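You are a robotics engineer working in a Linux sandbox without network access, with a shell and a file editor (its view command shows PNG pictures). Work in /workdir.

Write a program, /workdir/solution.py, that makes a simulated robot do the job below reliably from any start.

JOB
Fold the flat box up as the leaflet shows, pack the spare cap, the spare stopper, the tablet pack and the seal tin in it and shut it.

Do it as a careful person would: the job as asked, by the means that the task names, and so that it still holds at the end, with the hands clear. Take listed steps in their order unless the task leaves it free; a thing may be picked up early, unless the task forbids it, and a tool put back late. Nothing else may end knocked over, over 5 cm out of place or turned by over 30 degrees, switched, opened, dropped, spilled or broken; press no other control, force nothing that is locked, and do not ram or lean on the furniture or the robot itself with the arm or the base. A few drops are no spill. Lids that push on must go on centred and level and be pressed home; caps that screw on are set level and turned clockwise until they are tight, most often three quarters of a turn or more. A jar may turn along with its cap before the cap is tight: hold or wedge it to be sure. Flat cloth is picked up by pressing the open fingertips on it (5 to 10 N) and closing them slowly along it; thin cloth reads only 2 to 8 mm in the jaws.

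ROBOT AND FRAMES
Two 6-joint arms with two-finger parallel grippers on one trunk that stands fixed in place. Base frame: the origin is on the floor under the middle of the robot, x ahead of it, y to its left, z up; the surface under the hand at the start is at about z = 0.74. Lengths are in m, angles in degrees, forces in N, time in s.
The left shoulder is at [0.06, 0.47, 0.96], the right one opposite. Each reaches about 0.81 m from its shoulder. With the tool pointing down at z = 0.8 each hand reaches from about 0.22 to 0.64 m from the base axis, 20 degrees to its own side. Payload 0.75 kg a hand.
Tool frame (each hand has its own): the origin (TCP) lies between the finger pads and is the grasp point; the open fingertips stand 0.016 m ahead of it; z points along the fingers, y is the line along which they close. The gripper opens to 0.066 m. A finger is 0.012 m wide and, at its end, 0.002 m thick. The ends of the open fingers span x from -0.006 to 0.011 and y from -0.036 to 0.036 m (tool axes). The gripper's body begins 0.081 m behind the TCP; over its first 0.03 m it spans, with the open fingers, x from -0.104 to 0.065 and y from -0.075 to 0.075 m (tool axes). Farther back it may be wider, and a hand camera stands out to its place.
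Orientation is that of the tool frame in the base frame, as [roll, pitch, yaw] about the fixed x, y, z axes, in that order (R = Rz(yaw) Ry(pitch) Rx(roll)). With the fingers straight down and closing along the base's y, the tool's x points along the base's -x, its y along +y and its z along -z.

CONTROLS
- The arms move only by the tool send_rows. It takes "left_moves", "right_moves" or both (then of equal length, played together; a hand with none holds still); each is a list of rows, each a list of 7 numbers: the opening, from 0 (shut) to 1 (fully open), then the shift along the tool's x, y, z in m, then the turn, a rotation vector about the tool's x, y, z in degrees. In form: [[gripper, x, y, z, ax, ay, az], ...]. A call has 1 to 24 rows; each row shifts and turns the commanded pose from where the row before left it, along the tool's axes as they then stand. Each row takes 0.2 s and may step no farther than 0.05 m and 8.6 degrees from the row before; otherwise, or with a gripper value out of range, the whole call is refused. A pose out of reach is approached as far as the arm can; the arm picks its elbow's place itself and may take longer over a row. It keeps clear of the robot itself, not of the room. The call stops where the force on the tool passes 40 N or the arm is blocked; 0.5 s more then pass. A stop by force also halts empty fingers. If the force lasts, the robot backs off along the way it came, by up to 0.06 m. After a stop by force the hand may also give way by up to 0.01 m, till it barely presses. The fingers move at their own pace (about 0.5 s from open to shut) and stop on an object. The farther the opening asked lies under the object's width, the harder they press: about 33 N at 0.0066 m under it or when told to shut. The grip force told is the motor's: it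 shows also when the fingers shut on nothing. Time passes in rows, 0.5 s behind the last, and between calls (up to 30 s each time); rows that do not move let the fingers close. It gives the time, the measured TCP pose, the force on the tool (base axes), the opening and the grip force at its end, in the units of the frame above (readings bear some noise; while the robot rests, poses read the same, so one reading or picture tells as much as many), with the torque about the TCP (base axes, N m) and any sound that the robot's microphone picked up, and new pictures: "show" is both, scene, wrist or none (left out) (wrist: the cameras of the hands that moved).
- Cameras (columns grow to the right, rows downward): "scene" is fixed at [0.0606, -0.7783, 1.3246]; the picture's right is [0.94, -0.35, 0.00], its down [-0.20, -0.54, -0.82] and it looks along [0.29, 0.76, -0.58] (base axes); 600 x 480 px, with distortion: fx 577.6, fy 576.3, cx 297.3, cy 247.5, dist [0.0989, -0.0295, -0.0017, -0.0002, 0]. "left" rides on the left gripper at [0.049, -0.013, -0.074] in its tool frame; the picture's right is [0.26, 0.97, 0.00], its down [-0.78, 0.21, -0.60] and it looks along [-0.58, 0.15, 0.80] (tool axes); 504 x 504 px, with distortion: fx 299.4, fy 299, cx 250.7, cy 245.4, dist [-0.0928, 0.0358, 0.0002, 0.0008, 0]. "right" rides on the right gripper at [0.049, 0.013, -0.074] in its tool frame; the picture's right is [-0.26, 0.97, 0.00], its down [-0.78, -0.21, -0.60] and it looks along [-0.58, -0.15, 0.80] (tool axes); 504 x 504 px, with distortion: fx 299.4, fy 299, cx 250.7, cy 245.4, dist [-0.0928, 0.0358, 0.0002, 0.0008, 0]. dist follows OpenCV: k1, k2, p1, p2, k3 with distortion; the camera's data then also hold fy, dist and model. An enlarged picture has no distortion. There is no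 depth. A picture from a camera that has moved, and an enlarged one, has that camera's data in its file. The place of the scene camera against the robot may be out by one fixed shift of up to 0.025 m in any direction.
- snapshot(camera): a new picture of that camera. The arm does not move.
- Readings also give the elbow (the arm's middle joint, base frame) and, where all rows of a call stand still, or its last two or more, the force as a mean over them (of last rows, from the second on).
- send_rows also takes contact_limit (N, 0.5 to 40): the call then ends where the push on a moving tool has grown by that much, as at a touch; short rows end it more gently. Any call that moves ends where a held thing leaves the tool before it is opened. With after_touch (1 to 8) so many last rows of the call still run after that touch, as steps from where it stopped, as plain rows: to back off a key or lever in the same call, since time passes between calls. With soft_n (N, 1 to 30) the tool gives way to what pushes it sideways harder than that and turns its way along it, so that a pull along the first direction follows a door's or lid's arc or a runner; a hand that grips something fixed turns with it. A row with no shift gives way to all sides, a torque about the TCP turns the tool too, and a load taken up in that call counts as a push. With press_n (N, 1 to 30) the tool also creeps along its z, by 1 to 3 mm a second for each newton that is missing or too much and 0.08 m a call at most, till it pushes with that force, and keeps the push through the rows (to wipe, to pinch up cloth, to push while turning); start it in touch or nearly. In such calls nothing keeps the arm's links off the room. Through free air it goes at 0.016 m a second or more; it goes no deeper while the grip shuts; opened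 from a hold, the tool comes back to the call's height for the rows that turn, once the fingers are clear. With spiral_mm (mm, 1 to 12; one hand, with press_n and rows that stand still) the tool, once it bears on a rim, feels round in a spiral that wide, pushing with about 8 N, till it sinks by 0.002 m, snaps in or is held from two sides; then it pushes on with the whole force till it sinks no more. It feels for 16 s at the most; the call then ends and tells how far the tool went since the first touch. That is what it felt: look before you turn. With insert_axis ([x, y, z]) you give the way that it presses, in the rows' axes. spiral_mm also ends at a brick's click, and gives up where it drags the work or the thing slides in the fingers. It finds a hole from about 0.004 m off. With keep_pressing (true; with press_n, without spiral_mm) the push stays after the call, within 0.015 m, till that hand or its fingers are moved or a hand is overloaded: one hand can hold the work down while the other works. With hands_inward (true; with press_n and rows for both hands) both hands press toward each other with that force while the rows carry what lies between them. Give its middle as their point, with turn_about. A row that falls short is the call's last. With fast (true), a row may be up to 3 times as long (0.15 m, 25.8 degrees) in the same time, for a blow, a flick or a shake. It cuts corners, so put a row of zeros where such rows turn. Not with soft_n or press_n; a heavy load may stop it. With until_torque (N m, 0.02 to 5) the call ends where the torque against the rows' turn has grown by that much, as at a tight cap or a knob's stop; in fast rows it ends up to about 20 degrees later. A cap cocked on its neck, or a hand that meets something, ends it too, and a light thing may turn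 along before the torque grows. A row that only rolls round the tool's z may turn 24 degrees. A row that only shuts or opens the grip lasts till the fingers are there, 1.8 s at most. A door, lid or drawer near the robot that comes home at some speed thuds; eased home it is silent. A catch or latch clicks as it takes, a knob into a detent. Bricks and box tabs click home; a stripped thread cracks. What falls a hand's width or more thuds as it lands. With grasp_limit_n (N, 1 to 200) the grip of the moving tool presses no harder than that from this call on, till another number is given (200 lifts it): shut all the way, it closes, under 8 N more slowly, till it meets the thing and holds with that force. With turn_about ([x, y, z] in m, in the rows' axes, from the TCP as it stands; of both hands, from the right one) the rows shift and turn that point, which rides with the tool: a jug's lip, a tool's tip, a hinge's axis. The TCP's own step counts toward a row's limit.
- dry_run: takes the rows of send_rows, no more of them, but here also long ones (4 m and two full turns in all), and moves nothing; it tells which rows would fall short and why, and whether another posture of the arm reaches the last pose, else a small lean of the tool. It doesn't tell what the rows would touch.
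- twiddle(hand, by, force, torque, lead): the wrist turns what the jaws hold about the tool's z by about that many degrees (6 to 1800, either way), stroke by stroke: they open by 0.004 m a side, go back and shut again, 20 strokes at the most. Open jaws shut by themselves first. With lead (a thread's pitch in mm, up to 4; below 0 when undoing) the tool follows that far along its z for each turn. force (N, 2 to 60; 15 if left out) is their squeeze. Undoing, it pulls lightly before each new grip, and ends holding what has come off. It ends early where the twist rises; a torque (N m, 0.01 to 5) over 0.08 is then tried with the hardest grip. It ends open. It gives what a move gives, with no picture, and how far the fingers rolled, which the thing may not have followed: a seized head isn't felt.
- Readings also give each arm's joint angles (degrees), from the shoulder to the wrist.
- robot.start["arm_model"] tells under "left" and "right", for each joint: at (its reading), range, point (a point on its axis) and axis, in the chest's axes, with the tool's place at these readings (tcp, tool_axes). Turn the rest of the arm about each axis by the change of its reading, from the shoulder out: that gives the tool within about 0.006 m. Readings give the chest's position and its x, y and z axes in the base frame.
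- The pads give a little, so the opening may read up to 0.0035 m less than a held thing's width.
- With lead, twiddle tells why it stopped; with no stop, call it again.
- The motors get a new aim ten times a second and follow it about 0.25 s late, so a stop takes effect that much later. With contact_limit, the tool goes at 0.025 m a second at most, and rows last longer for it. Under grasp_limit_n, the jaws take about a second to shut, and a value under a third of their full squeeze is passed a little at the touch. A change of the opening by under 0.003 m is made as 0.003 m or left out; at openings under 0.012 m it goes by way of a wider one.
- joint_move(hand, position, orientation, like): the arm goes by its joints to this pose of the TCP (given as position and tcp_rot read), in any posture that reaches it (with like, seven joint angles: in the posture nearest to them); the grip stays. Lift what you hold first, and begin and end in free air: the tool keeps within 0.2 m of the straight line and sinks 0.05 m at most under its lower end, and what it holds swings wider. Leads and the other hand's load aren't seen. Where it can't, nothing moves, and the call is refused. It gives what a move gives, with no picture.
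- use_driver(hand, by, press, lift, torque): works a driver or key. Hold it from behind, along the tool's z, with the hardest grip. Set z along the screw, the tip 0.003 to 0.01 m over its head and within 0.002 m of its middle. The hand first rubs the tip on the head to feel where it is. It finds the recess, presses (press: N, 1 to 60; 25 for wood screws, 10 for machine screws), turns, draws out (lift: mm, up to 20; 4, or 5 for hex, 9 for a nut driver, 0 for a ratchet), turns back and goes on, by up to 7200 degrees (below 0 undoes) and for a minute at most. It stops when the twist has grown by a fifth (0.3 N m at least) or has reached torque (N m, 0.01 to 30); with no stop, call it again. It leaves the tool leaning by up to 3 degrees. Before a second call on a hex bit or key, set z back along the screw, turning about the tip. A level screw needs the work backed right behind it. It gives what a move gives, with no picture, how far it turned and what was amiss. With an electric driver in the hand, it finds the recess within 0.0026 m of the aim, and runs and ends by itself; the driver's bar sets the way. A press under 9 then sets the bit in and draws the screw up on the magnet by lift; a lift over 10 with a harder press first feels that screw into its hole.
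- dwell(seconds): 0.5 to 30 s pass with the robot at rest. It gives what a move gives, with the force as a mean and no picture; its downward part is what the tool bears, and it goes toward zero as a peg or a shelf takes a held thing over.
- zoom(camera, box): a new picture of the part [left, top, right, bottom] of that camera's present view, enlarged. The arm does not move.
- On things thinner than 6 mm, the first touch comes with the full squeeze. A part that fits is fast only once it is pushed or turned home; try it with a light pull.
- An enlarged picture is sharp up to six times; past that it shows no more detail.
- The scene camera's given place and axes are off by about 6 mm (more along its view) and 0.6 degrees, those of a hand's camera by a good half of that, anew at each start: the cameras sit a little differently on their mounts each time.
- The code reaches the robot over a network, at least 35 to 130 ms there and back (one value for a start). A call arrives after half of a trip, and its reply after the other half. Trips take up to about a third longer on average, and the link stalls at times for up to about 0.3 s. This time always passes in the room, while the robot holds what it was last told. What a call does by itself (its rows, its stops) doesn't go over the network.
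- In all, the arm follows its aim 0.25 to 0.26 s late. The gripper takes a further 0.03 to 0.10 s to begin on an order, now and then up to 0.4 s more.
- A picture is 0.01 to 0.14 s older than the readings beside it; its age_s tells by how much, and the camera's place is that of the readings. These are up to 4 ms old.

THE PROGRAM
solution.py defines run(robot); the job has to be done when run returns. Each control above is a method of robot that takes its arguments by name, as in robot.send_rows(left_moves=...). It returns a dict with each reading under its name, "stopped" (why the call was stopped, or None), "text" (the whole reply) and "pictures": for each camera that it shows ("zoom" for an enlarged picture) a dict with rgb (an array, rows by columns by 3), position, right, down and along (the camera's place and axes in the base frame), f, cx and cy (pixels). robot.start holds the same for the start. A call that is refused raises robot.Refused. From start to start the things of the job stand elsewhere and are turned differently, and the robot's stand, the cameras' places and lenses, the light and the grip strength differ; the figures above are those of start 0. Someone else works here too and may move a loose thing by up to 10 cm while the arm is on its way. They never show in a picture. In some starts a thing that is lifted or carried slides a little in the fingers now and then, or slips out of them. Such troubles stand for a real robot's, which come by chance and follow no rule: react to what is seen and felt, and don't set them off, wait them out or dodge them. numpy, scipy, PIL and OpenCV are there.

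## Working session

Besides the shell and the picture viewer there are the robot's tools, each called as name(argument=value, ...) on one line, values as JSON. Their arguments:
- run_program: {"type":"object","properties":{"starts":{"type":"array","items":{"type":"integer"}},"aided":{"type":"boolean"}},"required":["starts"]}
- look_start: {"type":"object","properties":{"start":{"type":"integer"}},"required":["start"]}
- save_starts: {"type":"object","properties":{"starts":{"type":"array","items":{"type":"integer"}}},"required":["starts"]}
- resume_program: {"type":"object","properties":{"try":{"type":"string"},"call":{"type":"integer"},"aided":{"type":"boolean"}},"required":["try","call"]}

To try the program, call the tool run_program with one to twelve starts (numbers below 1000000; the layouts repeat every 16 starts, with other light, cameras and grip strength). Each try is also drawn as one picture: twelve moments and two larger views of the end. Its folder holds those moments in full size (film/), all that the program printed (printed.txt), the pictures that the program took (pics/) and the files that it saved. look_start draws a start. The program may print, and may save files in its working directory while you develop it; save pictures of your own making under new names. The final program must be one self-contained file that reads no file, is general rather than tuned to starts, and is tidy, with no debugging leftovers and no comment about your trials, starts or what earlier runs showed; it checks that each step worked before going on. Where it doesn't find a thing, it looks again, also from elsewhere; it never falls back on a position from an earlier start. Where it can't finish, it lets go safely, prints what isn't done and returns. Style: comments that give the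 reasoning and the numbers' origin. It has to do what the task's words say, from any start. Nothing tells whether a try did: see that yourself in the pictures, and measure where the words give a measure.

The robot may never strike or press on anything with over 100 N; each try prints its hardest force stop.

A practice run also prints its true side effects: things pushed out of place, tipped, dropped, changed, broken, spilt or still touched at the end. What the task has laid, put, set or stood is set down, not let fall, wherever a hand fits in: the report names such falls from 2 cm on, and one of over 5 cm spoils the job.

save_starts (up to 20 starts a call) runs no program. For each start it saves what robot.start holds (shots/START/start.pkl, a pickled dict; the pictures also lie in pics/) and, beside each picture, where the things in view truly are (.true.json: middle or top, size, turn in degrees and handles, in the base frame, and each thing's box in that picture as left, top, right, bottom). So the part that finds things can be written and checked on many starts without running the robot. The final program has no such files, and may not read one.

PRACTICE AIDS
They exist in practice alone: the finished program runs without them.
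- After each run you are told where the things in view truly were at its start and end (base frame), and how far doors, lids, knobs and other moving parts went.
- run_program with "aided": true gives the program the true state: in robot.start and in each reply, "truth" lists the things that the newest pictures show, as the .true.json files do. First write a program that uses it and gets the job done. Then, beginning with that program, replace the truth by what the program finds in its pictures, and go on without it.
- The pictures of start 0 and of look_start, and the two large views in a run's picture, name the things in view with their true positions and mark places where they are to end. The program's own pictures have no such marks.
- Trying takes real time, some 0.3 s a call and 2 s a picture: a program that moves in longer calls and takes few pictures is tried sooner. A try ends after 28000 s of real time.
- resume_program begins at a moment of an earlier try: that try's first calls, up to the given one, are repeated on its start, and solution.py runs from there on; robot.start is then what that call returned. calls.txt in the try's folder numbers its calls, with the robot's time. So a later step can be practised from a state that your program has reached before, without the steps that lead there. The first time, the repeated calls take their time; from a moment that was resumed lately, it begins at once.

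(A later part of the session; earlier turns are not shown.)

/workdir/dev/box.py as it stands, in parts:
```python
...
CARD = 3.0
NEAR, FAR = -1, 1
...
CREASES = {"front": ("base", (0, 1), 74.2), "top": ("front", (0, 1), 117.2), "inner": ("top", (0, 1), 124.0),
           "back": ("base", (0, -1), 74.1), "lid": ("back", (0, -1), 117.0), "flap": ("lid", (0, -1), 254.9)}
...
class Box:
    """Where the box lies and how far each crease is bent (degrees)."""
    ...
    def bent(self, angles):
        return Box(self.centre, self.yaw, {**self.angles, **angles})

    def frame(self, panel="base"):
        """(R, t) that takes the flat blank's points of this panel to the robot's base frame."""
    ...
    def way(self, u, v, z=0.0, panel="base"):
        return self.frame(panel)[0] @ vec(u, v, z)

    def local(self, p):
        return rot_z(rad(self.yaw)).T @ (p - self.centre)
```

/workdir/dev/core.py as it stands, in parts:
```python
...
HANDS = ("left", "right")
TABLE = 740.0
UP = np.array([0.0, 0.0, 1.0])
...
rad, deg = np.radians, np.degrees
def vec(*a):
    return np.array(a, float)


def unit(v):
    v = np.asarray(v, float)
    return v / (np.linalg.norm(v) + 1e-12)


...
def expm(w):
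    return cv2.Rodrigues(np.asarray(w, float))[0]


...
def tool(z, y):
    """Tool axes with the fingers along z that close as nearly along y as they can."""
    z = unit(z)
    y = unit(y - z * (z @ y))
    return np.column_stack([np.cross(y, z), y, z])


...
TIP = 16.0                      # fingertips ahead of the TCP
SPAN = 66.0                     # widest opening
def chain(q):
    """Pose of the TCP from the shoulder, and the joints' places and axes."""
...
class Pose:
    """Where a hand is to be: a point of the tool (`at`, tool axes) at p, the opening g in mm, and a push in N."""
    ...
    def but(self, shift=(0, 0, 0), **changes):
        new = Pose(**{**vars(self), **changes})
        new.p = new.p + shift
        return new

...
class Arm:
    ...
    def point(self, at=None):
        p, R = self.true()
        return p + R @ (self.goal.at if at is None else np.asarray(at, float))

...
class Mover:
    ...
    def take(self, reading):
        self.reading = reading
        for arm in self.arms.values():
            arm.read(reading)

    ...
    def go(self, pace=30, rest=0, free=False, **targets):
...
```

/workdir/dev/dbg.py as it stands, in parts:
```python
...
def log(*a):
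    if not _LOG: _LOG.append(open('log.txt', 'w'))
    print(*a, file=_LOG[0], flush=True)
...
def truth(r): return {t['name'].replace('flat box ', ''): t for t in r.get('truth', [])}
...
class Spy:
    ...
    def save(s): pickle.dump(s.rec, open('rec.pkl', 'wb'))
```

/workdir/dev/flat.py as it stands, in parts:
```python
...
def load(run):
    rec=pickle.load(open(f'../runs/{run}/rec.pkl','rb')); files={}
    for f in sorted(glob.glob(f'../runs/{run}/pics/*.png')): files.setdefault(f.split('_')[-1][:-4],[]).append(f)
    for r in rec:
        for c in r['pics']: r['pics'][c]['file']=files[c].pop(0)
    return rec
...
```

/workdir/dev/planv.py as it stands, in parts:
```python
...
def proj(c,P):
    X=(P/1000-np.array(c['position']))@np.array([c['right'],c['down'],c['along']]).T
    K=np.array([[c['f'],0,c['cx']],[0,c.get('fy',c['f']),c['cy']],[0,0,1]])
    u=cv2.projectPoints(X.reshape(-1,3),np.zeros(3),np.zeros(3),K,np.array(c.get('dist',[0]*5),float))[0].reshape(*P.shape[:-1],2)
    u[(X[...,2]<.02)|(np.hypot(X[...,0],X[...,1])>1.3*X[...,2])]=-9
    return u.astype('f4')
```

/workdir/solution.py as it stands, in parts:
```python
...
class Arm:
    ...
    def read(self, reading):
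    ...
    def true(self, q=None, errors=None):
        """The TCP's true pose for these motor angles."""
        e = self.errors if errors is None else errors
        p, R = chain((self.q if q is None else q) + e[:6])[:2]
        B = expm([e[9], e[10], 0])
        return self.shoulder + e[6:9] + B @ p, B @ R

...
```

```bash
cd /workdir/dev; cat box.py dbg.py exphead.py
```

```text
# ----------------------------------------------------------------------------------------------
# The box.  Its frame: origin on the table under the middle of the base, u along the front wall
# (away from the robot), v toward the front wall, z up.  Points of a panel are named by their
# place in the flat blank.
# ----------------------------------------------------------------------------------------------
CARD = 3.0
NEAR, FAR = -1, 1
# Each panel: its parent, the direction that leads away from its crease, the crease's distance from the middle.
CREASES = {"front": ("base", (0, 1), 74.2), "top": ("front", (0, 1), 117.2), "inner": ("top", (0, 1), 124.0),
           "back": ("base", (0, -1), 74.1), "lid": ("back", (0, -1), 117.0), "flap": ("lid", (0, -1), 254.9)}
for _s in (NEAR, FAR):
    CREASES["side", _s] = ("base", (_s, 0), 91.5)
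    CREASES["front ear", _s] = (("side", _s), (0, 1), 70.8)
    CREASES["back ear", _s] = (("side", _s), (0, -1), 70.8)
    CREASES["wing", _s] = ("lid", (_s, 0), 86.9)


class Box:
    """Where the box lies and how far each crease is bent (degrees)."""

    def __init__(self, centre, yaw, angles=()):
        self.centre, self.yaw = vec(centre[0], centre[1], TABLE), float(yaw)
        self.angles = {**dict.fromkeys(CREASES, 0.0), **dict(angles)}

    def bent(self, angles):
        return Box(self.centre, self.yaw, {**self.angles, **angles})

    def frame(self, panel="base"):
        """(R, t) that takes the flat blank's points of this panel to the robot's base frame."""
        if panel == "base":
            return rot_z(rad(self.yaw)), self.centre
        parent, out, distance = CREASES[panel]
        R, t = self.frame(parent)
        hinge = vec(out[0] * distance, out[1] * distance, CARD / 2)
        turn = expm(rad(self.angles[panel]) * vec(out[1], -out[0], 0))
        return R @ turn, t + R @ (hinge - turn @ hinge)

    def at(self, u, v, z=0.0, panel="base"):
        R, t = self.frame(panel)
        return t + R @ vec(u, v, z)

    def way(self, u, v, z=0.0, panel="base"):
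        return self.frame(panel)[0] @ vec(u, v, z)

    def local(self, p):
        return rot_z(rad(self.yaw)).T @ (p - self.centre)

# ---- development only
import pickle
_LOG = []
def log(*a):
    if not _LOG: _LOG.append(open('log.txt', 'w'))
    print(*a, file=_LOG[0], flush=True)
np.set_printoptions(precision=1, suppress=True, linewidth=170)
def truth(r): return {t['name'].replace('flat box ', ''): t for t in r.get('truth', [])}
def angles(r):
    T = truth(r)
    return ' '.join(f"{''.join(w[0] for w in n.split())}={t['now']:.0f}" for n, t in sorted(T.items()) if 'now' in t and abs(t['now']) >= .5) + (f"  box {T['flat box']['centre']} {T['flat box']['yaw']} tilt {T['flat box']['tilt']}" if 'flat box' in T else '')
MAXSTOPS = 0
class Quit(BaseException): pass
class Spy:
    def __init__(s, robot): s._r = robot; s.start = robot.start; s.Refused = robot.Refused; s.n = 0; s.rec = []; s.keep('start', {}, robot.start)
    def keep(s, name, kw, r):
        d = {k: v for k, v in r.items() if k not in ('pictures', 'text')}; d['call'] = name; d['n'] = s.n; d['kw'] = kw
        d['pics'] = {c: {k: v for k, v in p.items() if k != 'rgb'} for c, p in r.get('pictures', {}).items()}; s.rec.append(d)
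    def __getattr__(s, name):
        def f(**kw):
            r = getattr(s._r, name)(**kw); s.n += 1; s.keep(name, kw, r)
            if r.get('stopped'):
                log('   STOP', s.n, r['stopped'][:110]); s.stops = s.__dict__.get('stops', 0) + 1
                if s.stops > MAXSTOPS: raise Quit()
            for k in r:
                if 'sound' in k or 'heard' in k: log('   SOUND', s.n, k, r[k])
            return r
        return f
    def save(s): pickle.dump(s.rec, open('rec.pkl', 'wb'))
CAL={4:{'left':np.r_[rad([0.93,0.64,0.45,-3.39,-0.79,0.79]),1.15,4.14,-.38,rad([-.77,-.47]),[0]*6],'right':np.r_[rad([-0.61,-0.75,-0.37,1.54,0.23,2.65]),.56,1.3,-.22,rad([-.07,1.08]),[0]*6]}}
class Frame:
    def __init__(s,c,yaw): s.c=vec(c[0],c[1],740); s.R=rot_z(rad(yaw))
    def p(s,*v): return s.c+s.R@vec(*v)
    def d(s,*v): return s.R@vec(*v)
    def inv(s,p): return s.R.T@(p-s.c)
def run(robot):
    robot=Spy(robot)
    try: main(robot)
    except Quit: pass
    except Exception:
        import traceback; log(traceback.format_exc()[-900:])
    finally: robot.save()

def setup(robot):
    m=Mover(robot)
    for h in HANDS:
        m.arms[h].errors=CAL[4][h]; m.arms[h].goal=Pose(*m.arms[h].true(),66,at=(0,0,0))
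    return m,m.arms['left'],m.arms['right']
TN={'front wall':'front','wall top':'top','inner wall':'inner','back wall':'back','lid':'lid','lid flap':'flap'}
for _s,_n in((FAR,'left'),(NEAR,'right')):
    TN.update({_n+' side':('side',_s),_n+' front ear':('front ear',_s),_n+' back ear':('back ear',_s),_n+' lid wing':('wing',_s)})
def true_box(r,old=None):
    T=truth(r); b=T.get('flat box')
    ang=dict(old.angles) if old else {}
    ang.update({TN[n]:t['now'] for n,t in T.items() if n in TN})
    return Box(vec(*b['centre'])*1000,b['yaw']%360-180,ang) if b else old.bent(ang)
```

```bash
cd /workdir/dev
cat planv.py plan_view.py; cat ../runs/018_start4/solution.py | sed -n '/^def main/,$p'; python3 -c "
import json,pickle
print(open('../shots/4/pics/000_scene.true.json').read()[:2500])" ; ls ../shots/4 ../shots/4/pics
```

```text
import pickle,cv2,numpy as np,sys
def proj(c,P):
    X=(P/1000-np.array(c['position']))@np.array([c['right'],c['down'],c['along']]).T
    K=np.array([[c['f'],0,c['cx']],[0,c.get('fy',c['f']),c['cy']],[0,0,1]])
    u=cv2.projectPoints(X.reshape(-1,3),np.zeros(3),np.zeros(3),K,np.array(c.get('dist',[0]*5),float))[0].reshape(*P.shape[:-1],2)
    u[(X[...,2]<.02)|(np.hypot(X[...,0],X[...,1])>1.3*X[...,2])]=-9
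    return u.astype('f4')
import pickle,cv2,numpy as np,sys
def proj(c,P):
    X=(P/1000-np.array(c['position']))@np.array([c['right'],c['down'],c['along']]).T
    K=np.array([[c['f'],0,c['cx']],[0,c.get('fy',c['f']),c['cy']],[0,0,1]])
    u=cv2.projectPoints(X.reshape(-1,3),np.zeros(3),np.zeros(3),K,np.array(c.get('dist',[0]*5),float))[0].reshape(*P.shape[:-1],2)
    u[(X[...,2]<.02)|(np.hypot(X[...,0],X[...,1])>1.3*X[...,2])]=-9
    return u.astype('f4')
out=[]
for st in(0,4,6,9,13,14):
    s=pickle.load(open(f'../shots/{st}/start.pkl','rb')); c=s['pictures']['scene']
    X,Y=np.meshgrid(np.arange(600,0,-2.),np.arange(500,-500,-2.),indexing='ij')
    im=cv2.remap(np.array(c['rgb']),*proj(c,np.dstack([X,Y,X*0+833])).transpose(2,0,1),1)[...,::-1].copy()
    im=(255*(im/255.)**.6).astype('u1')
    for x in(100,150,200,250): cv2.line(im,(0,(600-x)//2),(500,(600-x)//2),(0,255,255),1); cv2.putText(im,str(x),(2,(600-x)//2),0,.4,(0,255,255))
    cv2.putText(im,str(st),(2,15),0,.6,(0,255,255)); out.append(im)
cv2.imwrite('/tmp/m.png',np.vstack([np.hstack(out[:3]),np.hstack(out[3:])]))
def main(robot):
    m,L,R=setup(robot)
    F=Frame([441,5],7); s,c=np.sin,np.cos
    def rep(t,a=L,pic=True):
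        r=robot.snapshot(camera='scene'); T=truth(r)
        log(robot.n,t,'goal',F.inv(a.goal.p),'is',F.inv(a.point()),'F',F.R.T@a.force,angles(r))
        return r
    def P(tilt,g,w=None,push=0,lead=0,share=0,z=5,u=-77):
        Rl=F.R@rot_y(rad(tilt))@tool(vec(0,-.3,-1),vec(1,0,0)); w=w or g
        return Pose(F.p(u,40,z)-Rl[:,1]*w*share,Rl,g,(0,w/2-w*share,16),(0,0,-push),lead)
    Rr=tool(F.d(0,.75,-.8),F.d(0,1,0)@rot_z(rad(-90)))
    hold=lambda z,push=(0,0,0),lead=1:Pose(F.p(25,-10,z),Rr,30,(0,0,16),F.d(*push),lead)
    m.go(right=hold(60).but((0,-60,0)),left=P(-4,61,z=80,lead=1),free=True)
    m.go(left=P(-4,61,z=20,lead=1),free=True)
    m.go(left=P(-4,61,lead=1,z=7),pace=5)
    for k,top in enumerate((16,24)):
        m.go(left=P(-4,61,push=24,share=.3),pace=5)
        m.go(left=P(-4,0,52,push=24,share=.3),pace=50,grasp_limit_n=18)
        m.go(left=P(top,0,50,push=22),pace=2);rep(top)
        m.go(left=P(top,61,push=15),pace=50);r=rep('open')
    B=true_box(r); F=Frame(B.centre,B.yaw)
    m.go(left=P(top,66,z=70,lead=1),pace=20)
    Rl=tool(F.d(c(rad(52)),-.25,-s(rad(52))),F.d(1,0,1)); A=(0,-33,16)
    lp=lambda u,z,push=(0,0,0),lead=1:Pose(F.p(u,30,z),Rl,66,A,F.d(*push),lead)
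    m.go(left=lp(-150,50),right=hold(30),free=True)
    m.go(left=lp(-145,15),right=hold(7),pace=5)
    m.go(right=hold(7,(0,0,-26),0),left=lp(-145,2),pace=4)
    m.go(left=lp(-126,1,(2,0,0)),pace=3)
    def arc(a,f=9,r=30):
        a=rad(a); return dict(left=lp(-91.5-r*c(a)-1.5*s(a),1.5+r*s(a)-1.5*c(a)-8*max(0,1-a/.9),(f*s(a),0,f*c(a)),1),right=hold(7,(-f*s(a)*.7,0,-26),0))
    def way(As,f,pace): m.go(left=[arc(a,f)['left'] for a in As],right=[arc(a,f)['right'] for a in As],pace=pace)
    last=15
    for top,wait in((110,0),(130,0),(130,4),(130,25),(150,0),(150,10)):
        way(np.r_[np.arange(last,top,15),top],5,5);rep(top)
        if wait: robot.dwell(seconds=wait);rep('held')
        last=50; way(np.r_[np.arange(top-10,last,-15),last],0,8);r=rep('back')
    robot.dwell(seconds=30);r=rep('later')
    B=true_box(r,B); ear=('front ear',NEAR)
    m.go(left=lp(-130,80))
    Re=tool(F.d(.15,-.3,-1),F.d(1,0,0))
    def ep(a,f=0,z=0):
        b=B.bent({ear:a}); return Pose(b.at(-113,112,-4,ear)+z*UP,Re,0,push=b.way(0,0,f,ear))
    m.go(left=[ep(-15,z=50),ep(-15)],pace=15)
    last=0
    for top in(45,90,130,150):
        m.go(left=[ep(a,1) for a in np.r_[np.arange(last,top,15),top]],pace=6);rep(top)
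        last=top*.2; m.go(left=[ep(a) for a in np.r_[np.arange(top,last,-15),last]],pace=8);rep('back')
{"time_s": 0.0, "things": [{"name": "flat box", "centre": [0.441, 0.005, 0.741], "size": [0.183, 0.148, 0.003], "yaw": -173.0, "tilt": 0, "foot_top_z": [0.74, 0.743], "box": [171, 225, 314, 316]}, {"name": "spare cap", "centre": [0.39, 0.353, 0.752], "size": [0.05, 0.05, 0.024], "yaw": 129.0, "tilt": 0, "foot_top_z": [0.74, 0.764], "box": [137, 158, 164, 181]}, {"name": "flat box inside", "top": [0.442, 0.003, 0.743], "size": [0.156, 0.111], "yaw": -173.0}, {"name": "spare stopper", "centre": [0.501, 0.221, 0.753], "size": [0.039, 0.039, 0.026], "yaw": 144.0, "tilt": 0, "foot_top_z": [0.74, 0.766], "box": [216, 177, 237, 198]}, {"name": "tablet pack", "centre": [0.339, -0.312, 0.75], "size": [0.075, 0.042, 0.02], "yaw": -94.0, "tilt": 0, "foot_top_z": [0.74, 0.76], "box": [238, 406, 293, 480]}, {"name": "seal tin", "centre": [0.435, -0.375, 0.749], "size": [0.05, 0.05, 0.019], "yaw": -31.0, "tilt": 0, "foot_top_z": [0.74, 0.759], "box": [341, 430, 384, 476]}, {"name": "flat box wall top", "centre": [0.426, 0.125, 0.741], "moves": "turns", "axis": [0.99, 0.13, 0.0], "pivot": [0.427, 0.121, 0.741], "now": -0.0, "shut_open": [90.0, 0.0], "box": [160, 213, 252, 247]}, {"name": "flat box inner wall", "centre": [0.423, 0.149, 0.741], "handles": [[0.421, 0.162, 0.741]], "moves": "turns", "axis": [0.99, 0.13, 0.0], "pivot": [0.426, 0.128, 0.741], "now": 0.0, "shut_open": [90.0, 0.0], "box": [153, 202, 250, 246]}, {"name": "flat box front wall", "centre": [0.429, 0.1, 0.741], "moves": "turns", "axis": [0.99, 0.13, 0.0], "pivot": [0.432, 0.079, 0.741], "now": -0.0, "shut_open": [90.0, 0.0], "box": [160, 213, 266, 262]}, {"name": "flat box right front ear", "centre": [0.317, 0.088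, 0.741], "handles": [[0.319, 0.109, 0.741]], "moves": "turns", "axis": [0.99, 0.13, 0.0], "pivot": [0.32, 0.061, 0.741], "now": -0.0, "shut_open": [90.0, 0.0], "box": [140, 246, 170, 272]}, {"name": "flat box right back ear", "centre": [0.341, -0.103, 0.741], "handles": [[0.348, -0.121, 0.741]], "moves": "turns", "axis": [-0.99, -0.13, 0.0], "pivot": [0.337, -0.079, 0.741], "now": 0.0, "shut_open": [90.0, 0.0], "box": [187, 315, 227, 345]}, {"name": "flat box left front ear", "centre": [0.541, 0.116, 0.741], "handles": [[0.53, 0.136, 0.741]], "moves": "turns", "axis": [0.99, 0.13, 0.0], "pivot": [0.545, 0.09, 0.741], "now": -0.0, "shut_open": [90.0, 0.0], "box": [252, 206, 285, 226]}, {"name": "flat box right side", "centre": [0.329, -0.009, 0.741], "moves": "turns", "axis": [-0.13, 0.99, 0
../shots/4:
pics
start.pkl

../shots/4/pics:
000_left.json
000_left.png
000_left.true.json
000_right.json
000_right.png
000_right.true.json
000_scene.json
000_scene.png
000_scene.true.json
```

```bash
cd /workdir/dev; cat > overview.py <<'E'
import pickle,cv2,numpy as np,json
from planv import proj
out=[]
for st in range(16):
    s=pickle.load(open(f'../shots/{st}/start.pkl','rb')); c=s['pictures']['scene']
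    k=2.6
    X,Y=np.meshgrid(np.arange(780,100,-k),np.arange(560,-560,-k),indexing='ij')
    im=cv2.remap(np.array(c['rgb']),*proj(c,np.dstack([X,Y,X*0+741])).transpose(2,0,1),1)[...,::-1].copy()
    px=lambda x,y:(int((560-y)/k),int((780-x)/k))
    for x in(200,300,400,500,600): cv2.line(im,px(x,560),px(x,520),(0,255,255),1); cv2.putText(im,str(x),px(x,560),0,.35,(0,255,255))
    for y in(-400,-200,0,200,400): cv2.line(im,px(100,y),px(130,y),(0,255,255),1); cv2.putText(im,str(y),px(110,y),0,.35,(0,255,255))
    T=json.load(open(f'../shots/{st}/pics/000_scene.true.json'))['things']
    for t in T:
        if t['name'] in('spare cap','spare stopper','tablet pack','seal tin'): cv2.circle(im,px(*np.array(t['centre'][:2])*1000),int(t['size'][0]*500/k),(0,0,255),1)
    b=[t for t in T if t['name']=='flat box'][0]
    cv2.putText(im,f"{st} ({b['centre'][0]*1000:.0f},{b['centre'][1]*1000:.0f}) {b['yaw']%360-180:.0f}",(40,15),0,.5,(0,255,255)); out.append(im)
cv2.imwrite('/tmp/m.png',np.vstack([np.hstack(out[i:i+4]) for i in range(0,16,4)]))
print({t['name'] for t in T if not t['name'].startswith('flat box')})
E
python3 overview.py
```

```text
{'spare cap', 'spare stopper', 'tablet pack', 'seal tin'}
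```

View /tmp/m.png

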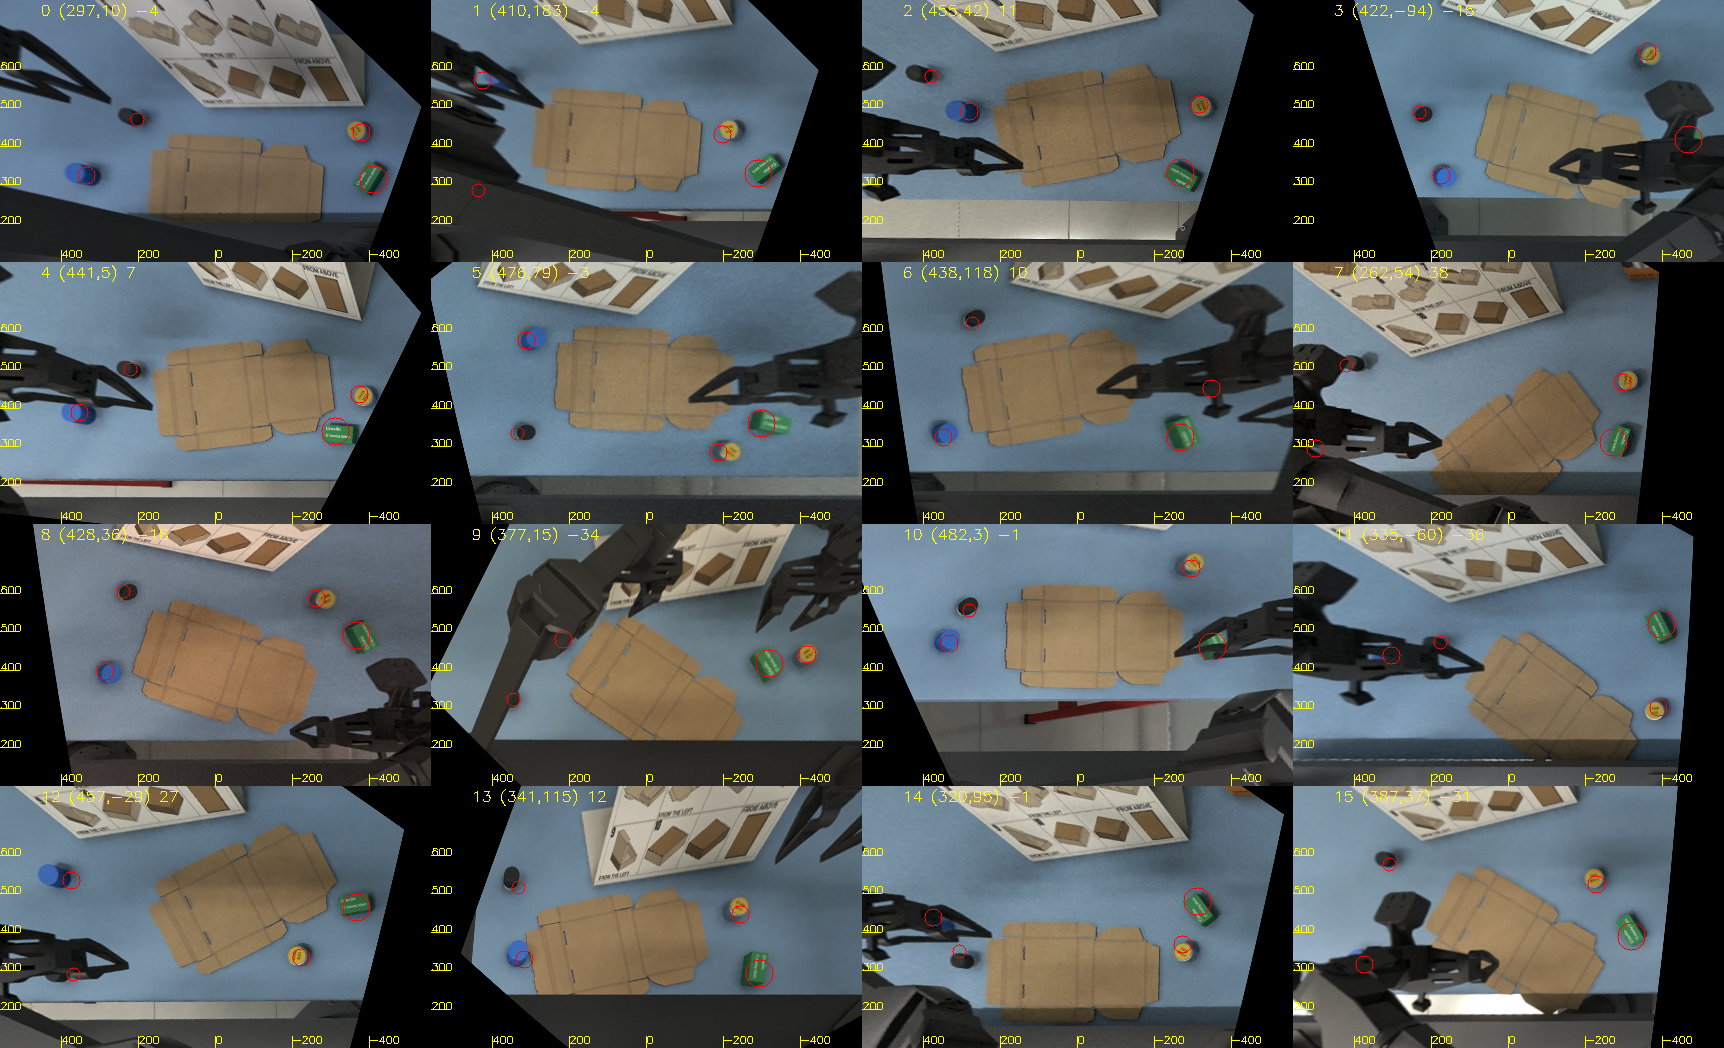

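```bash
cd /workdir/dev; cat > fold.py <<'E'

# ----------------------------------------------------------------------------------------------
# Folding
# ----------------------------------------------------------------------------------------------
def other(hand):
    return HANDS[hand == "left"]


class Crease:
    """Axes at one place of a crease: `out` along the unbent panel, `up` off it, `side` along the crease."""

    def __init__(self, box, panel, along, toward):
        parent, out, distance = CREASES[panel]
        place = vec(*out) * distance + along * np.abs(out[::-1])
        self.origin = box.at(*place, CARD / 2, parent)
        self.out, self.up = box.way(*out, 0, parent), box.way(0, 0, 1, parent)
        self.axis = np.cross(self.out, self.up)
        self.side = self.axis * np.sign(self.axis @ toward)

    def at(self, out, up):
        return self.origin + out * self.out + up * self.up

    def turn(self, angle):
        return expm(rad(angle) * self.axis)

    def hand(self, lean_out, lean_side):
        """Fingers that close across the crease; returns the axes and which finger (sign of y) is the outer one."""
        z = -(self.up + np.tan(rad(lean_side)) * self.side)
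        R = self.turn(-lean_out) @ tool(z, np.cross(z, -self.side))
        return R, np.sign(R[:, 1] @ self.out)


class Folder(Mover):
    def lift_clear(self, *hands, height=90):
        goals = {}
        for h in hands:
            goal = self.arms[h].goal.but(push=(0, 0, 0), lead=1)
            goals[h] = [goal.but(shift=4 * UP), goal.but(shift=max(TABLE + height - goal.p[2], 5) * UP)]
        self.go(pace=20, **goals)

    def holder(self, hand, u, v, panel="base", lean=38, g=30):
        """The pose in which a hand pins a flat panel, leaning to its own side to leave room for the other."""
        own = self.box.way(0, self.arms[hand].side)
        z = -(UP + np.tan(rad(lean)) * own)
        return Pose(self.box.at(u, v, CARD + 6 * np.sin(rad(lean)), panel), tool(z, np.cross(z, -own)), g)

    def pin(self, hand, pose, force=24):
        self.go(**{hand: pose.but(shift=15 * UP)}, free=True)
        self.go(**{hand: [pose, pose.but(push=-force * UP, lead=0)]}, pace=6)

    def raise_panel(self, hand, panel, along, width, top, lean_out=5, lean_side=20, grip=13):
        c = Crease(self.box, panel, along, self.arms[hand].shoulder - self.box.centre)
        R, outer = c.hand(lean_out, lean_side)
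        rest = 6 * np.sin(rad(lean_side))
        held = self.arms[other(hand)].goal
        tip = lambda out, up, push=(0, 0, 0), lead=0: Pose(c.at(out, up + rest), R, SPAN, (0, outer * SPAN / 2, TIP), push, lead)
        self.go(**{hand: tip(width + 7, 60, lead=1)}, free=True)
        self.go(**{hand: tip(width + 7, 12, lead=1)}, free=True)
        self.go(**{hand: [tip(width + 7, -1.5, lead=1), tip(width + 7, -1.5, -10 * UP)]}, pace=5)
        self.note("down")

        def both(pose, share=0.8):
            return pose, held.but(push=held.push - share * pose.push * vec(1, 1, 0))

        def arc(a):
            T = c.turn(a)
            radial = grip * np.interp(a, (25, 60), (1, 0))
            radius = width - np.interp(a, (35, 80), (0, 11))
            push = T @ (5 * c.up - radial * c.out)
            return tip(radius * np.cos(rad(a)) + 1.5 * np.sin(rad(a)), radius * np.sin(rad(a)) - 1.5 * np.cos(rad(a)), push)

        def play(pairs, pace):
            self.go(**{hand: [p[0] for p in pairs], other(hand): [p[1] for p in pairs]}, pace=pace)

        play([both(tip(width, -1.5, -10 * UP - (grip + 6) * c.out), 0.5)], 3)
        self.note("edge")
        play([both(arc(a)) for a in (0, 10, 20)], 3)
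        self.note("20")
        play([both(arc(a)) for a in (30, 40, 50)], 3)
        self.note("50")
        play([both(arc(a)) for a in np.linspace(60, top, 7)], 5)
        self.note("top")
        self.robot.dwell(seconds=4)
        self.note("held")
        play([(arc(a).but(push=(0, 0, 0), lead=1), held) for a in np.linspace(top, 0.59 * top - 12, 5)], 8)
        self.lift_clear(hand)
        self.box = self.box.bent({panel: 0.59 * top})
E
cat > check.py <<'E'

# ---- development only: clearances
from scipy.spatial import cKDTree
def _blk(a,b,step=7):
    # a,b: (x0,x1,y0,y1,z) sections
    n=int(abs(b[4]-a[4])/step)+2; out=[]
    for t in np.linspace(0,1,n):
        s=np.array(a)*(1-t)+np.array(b)*t
        X,Y=np.meshgrid(np.linspace(s[0],s[1],int((s[1]-s[0])/step)+2),np.linspace(s[2],s[3],int((s[3]-s[2])/step)+2))
        m=np.ones(X.shape,bool)
        if 0<t<1: m[1:-1,1:-1]=False
        out.append(np.c_[X[m],Y[m],np.full(m.sum(),s[4])])
    return np.vstack(out)
_FING=np.vstack([_blk((-6,6,0,2,16),(-28,29,5,26,-45),5),_blk((-20,20,6,29,-45),(-20,20,8,29,-80))])
_PARTS={'rail':_blk((-19,19,-77,77,-78),(-19,19,-77,77,-101)),'cam':_blk((20,66,-25,25,-77),(20,66,-25,25,-100)),
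 'd405':np.vstack([_blk((-106,-100,-21,21,-100),(-116,-62,-21,21,-123)),_blk((-116,-38,-21,21,-123),(-80,-38,-21,21,-145))]),
 'motor':_blk((-38,28,-28,28,-101),(-38,28,-28,28,-140)),'wrist':_blk((-32,32,-32,32,-140),(-32,32,-32,32,-230),12)}
def cloud(arm,q,g):
    p,R=arm.true(q); f=_FING+[0,g/2,0]
    parts={'finger':np.vstack([f,f*[1,-1,1]]),**_PARTS}
    P=[p+v@R.T for v in parts.values()]; N=[k for k,v in parts.items() for _ in range(len(v))]
    depth=np.concatenate([16-v[:,2] for v in parts.values()])
    pl=chain(q)[2]+arm.shoulder; d=unit(pl[4]-pl[2]); e1=unit(np.cross(d,UP)); e2=np.cross(d,e1)
    fore=np.array([pl[2]+d*s+30*(np.cos(a)*e1+np.sin(a)*e2) for s in range(0,301,20) for a in np.arange(0,6.28,.785)])
    return np.vstack(P+[fore]),np.array(N+['fore']*len(fore)),np.r_[depth,[300]*len(fore)]
_RECT={'base':(-91.5,91.5,-74,74),'front':(-92,92,74,117),'top':(-88,88,117,124),'inner':(-86,86,124,167),'back':(-91,91,-117,-74),'lid':(-87,87,-255,-117),'flap':(-78,78,-289,-255)}
for _s in(NEAR,FAR):
    for _k,_r in{'side':(91.5,133,-71,71),'front ear':(93.6,129,71,126),'back ear':(93.6,129,-121,-71),'wing':(87,121,-242,-140)}.items():
        _RECT[_k,_s]=(*sorted((_s*_r[0],_s*_r[1])),*_r[2:])
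def clearances(m,state,box=None):
    out={}; C={h:cloud(m.arms[h],*state[h]) for h in HANDS}
    d,i=cKDTree(C['left'][0]).query(C['right'][0],distance_upper_bound=60); k=d.argmin()
    if d[k]<60: out['hands']=(d[k],C['left'][1][i[k]]+'-'+C['right'][1][k])
    for h in HANDS:
        P,N,D=C[h]; far=D>45
        k=np.where(far,P[:,2],1e9).argmin(); out[h[0]+' table']=(P[k,2]-740,N[k])
        d=np.hypot(np.maximum(P[:,0]-185,0),np.maximum(P[:,2]-835,0)); k=d.argmin(); out[h[0]+' platform']=(d[k],N[k])
        if box is not None:
            for name,(a,b,c,e) in _RECT.items():
                R,t=box.frame(name)
                if abs(R[2,2])>.99 and (t+R@[(a+b)/2,(c+e)/2,0])[2]<745: continue
                Q=(P-t)@R; d=np.linalg.norm(np.maximum(np.maximum([a,c,0]-Q,Q-[b,e,3]),0),axis=1); d[D<40]=99; k=d.argmin()
                out[h[0]+' '+str(name)]=(d[k],N[k])
    return out
def check_paths(m,paths,limit=12):
    n=max(len(p) for p in paths.values()); worst={}; reach={}
    for i in sorted({*range(0,n,3),n-1}):
        st={h:(a.aim,a.goal.g) for h,a in m.arms.items()}
        for h,p in paths.items():
            q,pose=p[max(min((i+1)*len(p)//n,len(p))-1,0)]; st[h]=(q,pose.g)
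            if deg(q[2])<30: reach[h+' elbow']=min(reach.get(h+' elbow',99),round(deg(q[2])))
            if abs(deg(q[4]))<15: reach[h+' wrist']=min(reach.get(h+' wrist',99),round(abs(deg(q[4]))))
        for k,v in clearances(m,st,getattr(m,'box',None)).items():
            if v[0]<worst.get(k,(limit*(1.7 if k=='hands' else 1),))[0]: worst[k]=v
    return ' '.join([f'{k}:{v[0]:.0f}({v[1]})' for k,v in worst.items()]+[f'{k}:{v}' for k,v in reach.items()])
E
cat > exphead.py <<'E'
CAL={4:{'left':np.r_[rad([0.93,0.64,0.45,-3.39,-0.79,0.79]),1.15,4.14,-.38,rad([-.77,-.47]),[0]*6],'right':np.r_[rad([-0.61,-0.75,-0.37,1.54,0.23,2.65]),.56,1.3,-.22,rad([-.07,1.08]),[0]*6]}}
def run(robot):
    robot=Spy(robot)
    try: main(robot)
    except Quit: pass
    except Exception:
        import traceback; log(traceback.format_exc()[-900:])
    finally: robot.save()
TN={'front wall':'front','wall top':'top','inner wall':'inner','back wall':'back','lid':'lid','lid flap':'flap'}
for _s,_n in((FAR,'left'),(NEAR,'right')):
    TN.update({_n+' side':('side',_s),_n+' front ear':('front ear',_s),_n+' back ear':('back ear',_s),_n+' lid wing':('wing',_s)})
def true_box(r,old=None):
    T=truth(r); b=T.get('flat box')
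    ang=dict(old.angles) if old else {}
    ang.update({TN[n]:t['now'] for n,t in T.items() if n in TN})
    return Box(vec(*b['centre'])*1000,b['yaw']%360-180,ang) if b else old.bent(ang)
FAKE=False
class Dev(Folder):
    def __init__(s,robot):
        super().__init__(robot); s.shown={}
        for h in HANDS:
            s.arms[h].errors=CAL[4][h]; s.arms[h].goal=Pose(*s.arms[h].true(),66,at=(0,0,0))
        s.box=true_box(robot.start) if not FAKE else FAKE
    def play(s,paths,rest=0,**kw):
        if FAKE:
            t=check_paths(s,paths)
            if t: log('   CLEAR',sys._getframe(2).f_code.co_name,sys._getframe(2).f_lineno,t)
            for h,p in paths.items(): s.arms[h].aim=s.arms[h].q=p[-1][0]; s.arms[h].goal=p[-1][1]
            return True
        return super().play(paths,rest,**kw)
    def look(s,pic=True):
        if FAKE: return
        if pic: s.take(s.robot.snapshot(camera='scene'))
        s.box=true_box(s.reading,s.box)
    def note(s,t,pic=False):
        if FAKE: return log(t)
        if pic: s.take(s.robot.snapshot(camera='scene'))
        r=s.robot.rec[-1]; b=true_box(r,s.box); a=b.angles
        ch=' '.join(f"{k if isinstance(k,str) else k[0].replace(' ear','E')+'NxF'[k[1]+1]}={v:.0f}" for k,v in a.items() if abs(v-s.shown.get(k,0))>=1.5)
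        s.shown.update({k:v for k,v in a.items() if abs(v-s.shown.get(k,0))>=1.5})
        f=lambda v:','.join(f'{x:.0f}' for x in v); W=s.box.frame()[0].T
        log(s.robot.n,t,'|',ch,'| box',f(b.centre[:2]),f'{b.yaw:.0f}','t',truth(r).get('flat box',{}).get('tilt'),'|',' '.join(f"{h[0]} {f(s.box.local(k.point()))} e {f(W@(k.point()-k.goal.p))} F {f(W@k.force)} w{k.width:.0f}" for h,k in s.arms.items()))
    def mark(s,name):
        if FAKE: return
        st={k:v for k,v in vars(s).items() if k not in('robot','reading')}
        st['arms']={h:{**vars(a),'goal':vars(a.goal)} for h,a in s.arms.items()}; st['box']=vars(s.box)
        pickle.dump((s.robot.n,st),open(f'mark_{name}.pkl','wb')); log('MARK',name,s.robot.n)
    def restore(s):
        import base64
        s.robot.n,st=pickle.loads(base64.b64decode(STATE))
        for h,a in st.pop('arms').items():
            vars(s.arms[h]).update(a); s.arms[h].goal=Pose(**a['goal'])
        b=st.pop('box'); vars(s).update(st); s.box=Box(b['centre'],b['yaw'],b['angles'])
import sys
STATE=None
E
cat > b.sh <<'E'
#!/bin/bash
# b.sh [markfile]: build the experiment, and run it on the fake robot with -f
cd /workdir/dev
cat core.py box.py fold.py dbg.py check.py exphead.py > ../solution.py
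[ -n "$1" ] && echo "STATE='$(base64 -w0 $1)'" >> ../solution.py
cat exp.py >> ../solution.py
E
cat > fake.py <<'E'
import sys,pickle,importlib.util,os
os.chdir('/tmp'); sys.path.insert(0,'/workdir')
import solution as S
class R:
    start=pickle.load(open('/workdir/shots/4/start.pkl','rb')); Refused=Exception
    def dwell(s,**k): return s.start
x,y,yaw=map(float,sys.argv[1:4]) if len(sys.argv)>3 else (441,5,7)
S.FAKE=S.Box((x,y),yaw); S.log=print
S.run(R())
E
chmod +x b.sh
cat > exp.py <<'E'
def main(robot):
    m=Dev(robot)
    m.note('start',True)
    m.pin('right',m.holder('right',0,-25))
    m.note('pinned')
    m.raise_panel('left',('side',NEAR),40,41.5,133)
    m.note('done'); m.look()
    m.raise_panel('left',('side',FAR),45,41.5,133,lean_side=35)
    m.note('done'); m.look(); m.mark('sides')
E
./b.sh; python3 fake.py
```

```text
start
pinned
down
edge
20
50
top
held
done
down
edge
20
50
top
held
done
```

run_program(starts=[4], aided=true)

```text
start 4: the program ran to its end; ended at 0 s after 1 calls; force stops 0; side effects: none; picture: runs/020_start4/film.png
truly, at the start (base frame, m): flat box middle [0.441, 0.005, 0.741], turned -173.0 degrees; spare cap middle [0.39, 0.353, 0.752], turned 129.0 degrees; flat box inside top [0.442, 0.003, 0.743], turned -173.0 degrees; spare stopper middle [0.501, 0.221, 0.753], turned 144.0 degrees; tablet pack middle [0.339, -0.312, 0.75], turned -94.0 degrees; seal tin middle [0.435, -0.375, 0.749], turned -31.0 degrees; flat box wall top middle [0.426, 0.125, 0.741], turned to -0.0 degrees (shut 90.0, open 0.0); flat box inner wall middle [0.423, 0.149, 0.741], turned to 0.0 degrees (shut 90.0, open 0.0); flat box front wall middle [0.429, 0.1, 0.741], turned to -0.0 degrees (shut 90.0, open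 0.0); flat box right front ear middle [0.317, 0.088, 0.741], turned to -0.0 degrees (shut 90.0, open 0.0); flat box right back ear middle [0.341, -0.103, 0.741], turned to 0.0 degrees (shut 90.0, open 0.0); flat box left front ear middle [0.541, 0.116, 0.741], turned to -0.0 degrees (shut 90.0, open 0.0); flat box right side middle [0.329, -0.009, 0.741], turned to 0.0 degrees (shut 90.0, open 0.0); flat box right lid wing middle [0.363, -0.195, 0.741], turned to 0.0 degrees (shut 90.0, open 0.0); flat box back wall middle [0.453, -0.09, 0.741], turned to -0.0 degrees (shut 90.0, open 0.0); flat box left side middle [0.554, 0.019, 0.741], turned to 0.0 degrees (shut 90.0, open 0.0)
truly, at the end (base frame, m): flat box middle [0.441, 0.005, 0.741], turned -173.0 degrees; spare cap middle [0.39, 0.353, 0.752], turned 129.0 degrees; flat box inside top [0.442, 0.003, 0.743], turned -173.0 degrees; spare stopper middle [0.501, 0.221, 0.753], turned 144.0 degrees; tablet pack middle [0.339, -0.312, 0.75], turned -94.0 degrees; seal tin middle [0.435, -0.375, 0.749], turned -31.0 degrees; flat box wall top middle [0.426, 0.125, 0.741], turned to -0.0 degrees (shut 90.0, open 0.0); flat box inner wall middle [0.423, 0.149, 0.741], turned to 0.0 degrees (shut 90.0, open 0.0); flat box front wall middle [0.429, 0.1, 0.741], turned to -0.0 degrees (shut 90.0, open 0.0); flat box right front ear middle [0.317, 0.088, 0.741], turned to -0.0 degrees (shut 90.0, open 0.0); flat box right back ear middle [0.341, -0.103, 0.741], turned to 0.0 degrees (shut 90.0, open 0.0); flat box left front ear middle [0.541, 0.116, 0.741], turned to -0.0 degrees (shut 90.0, open 0.0); flat box right side middle [0.329, -0.009, 0.741], turned to 0.0 degrees (shut 90.0, open 0.0); flat box right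 lid wing middle [0.363, -0.195, 0.741], turned to 0.0 degrees (shut 90.0, open 0.0); flat box back wall middle [0.453, -0.09, 0.741], turned to -0.0 degrees (shut 90.0, open 0.0); flat box left side middle [0.554, 0.019, 0.741], turned to 0.0 degrees (shut 90.0, open 0.0)
truly, parts that move: flat box wall top turns from 90 (shut) to 0 (open) degrees: -0 at the start, -0 to -0 on the way, -0 at the end; flat box inner wall turns from 90 (shut) to 0 (open) degrees: 0 at the start, 0 to 0 on the way, 0 at the end; flat box front wall turns from 90 (shut) to 0 (open) degrees: -0 at the start, -0 to -0 on the way, -0 at the end; flat box right front ear turns from 90 (shut) to 0 (open) degrees: -0 at the start, -0 to -0 on the way, -0 at the end; flat box right back ear turns from 90 (shut) to 0 (open) degrees: 0 at the start, 0 to 0 on the way, 0 at the end; flat box left front ear turns from 90 (shut) to 0 (open) degrees: -0 at the start, -0 to -0 on the way, -0 at the end; flat box right side turns from 90 (shut) to 0 (open) degrees: 0 at the start, 0 to 0 on the way, 0 at the end; flat box right lid wing turns from 90 (shut) to 0 (open) degrees: 0 at the start, 0 to 0 on the way, 0 at the end
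```

```bash
cd /workdir; cat > dev/l.sh <<'E'
#!/bin/bash
d=$(ls -d /workdir/runs/* | tail -1); p=${d%_start*}; for r in ${p}_*; do echo "== $r"; cat $r/log.txt; done
E
chmod +x dev/l.sh; dev/l.sh
```

```text
== /workdir/runs/020_start4
Traceback (most recent call last):
  File "solution.py", line 491, in run
    try: main(robot)
         ~~~~^^^^^^^
  File "solution.py", line 545, in main
    m.note('start',True)
    ~~~~~~^^^^^^^^^^^^^^
  File "solution.py", line 524, in note
    if pic: s.take(s.robot.snapshot(camera='scene'))
            ~~~~~~^^^^^^^^^^^^^^^^^^^^^^^^^^^^^^^^^^
  File "solution.py", line 202, in take
    arm.read(reading)
    ~~~~~~~~^^^^^^^^^
  File "solution.py", line 151, in read
    R = Rotation.from_euler("xyz", reading[self.name + "_tcp_rot"], degrees=True).as_matrix()
                                   ~~~~~~~^^^^^^^^^^^^^^^^^^^^^^^^
KeyError: 'left_tcp_rot'
```

```bash
cd /workdir/dev; sed -i "s/if pic: s.take(s.robot.snapshot(camera='scene'))/if pic: s.robot.snapshot(camera='scene')/; s/s.box=true_box(s.reading,s.box)/s.box=true_box(s.robot.rec[-1],s.box)/" exphead.py; ./b.sh
```

```text
(no output)
```

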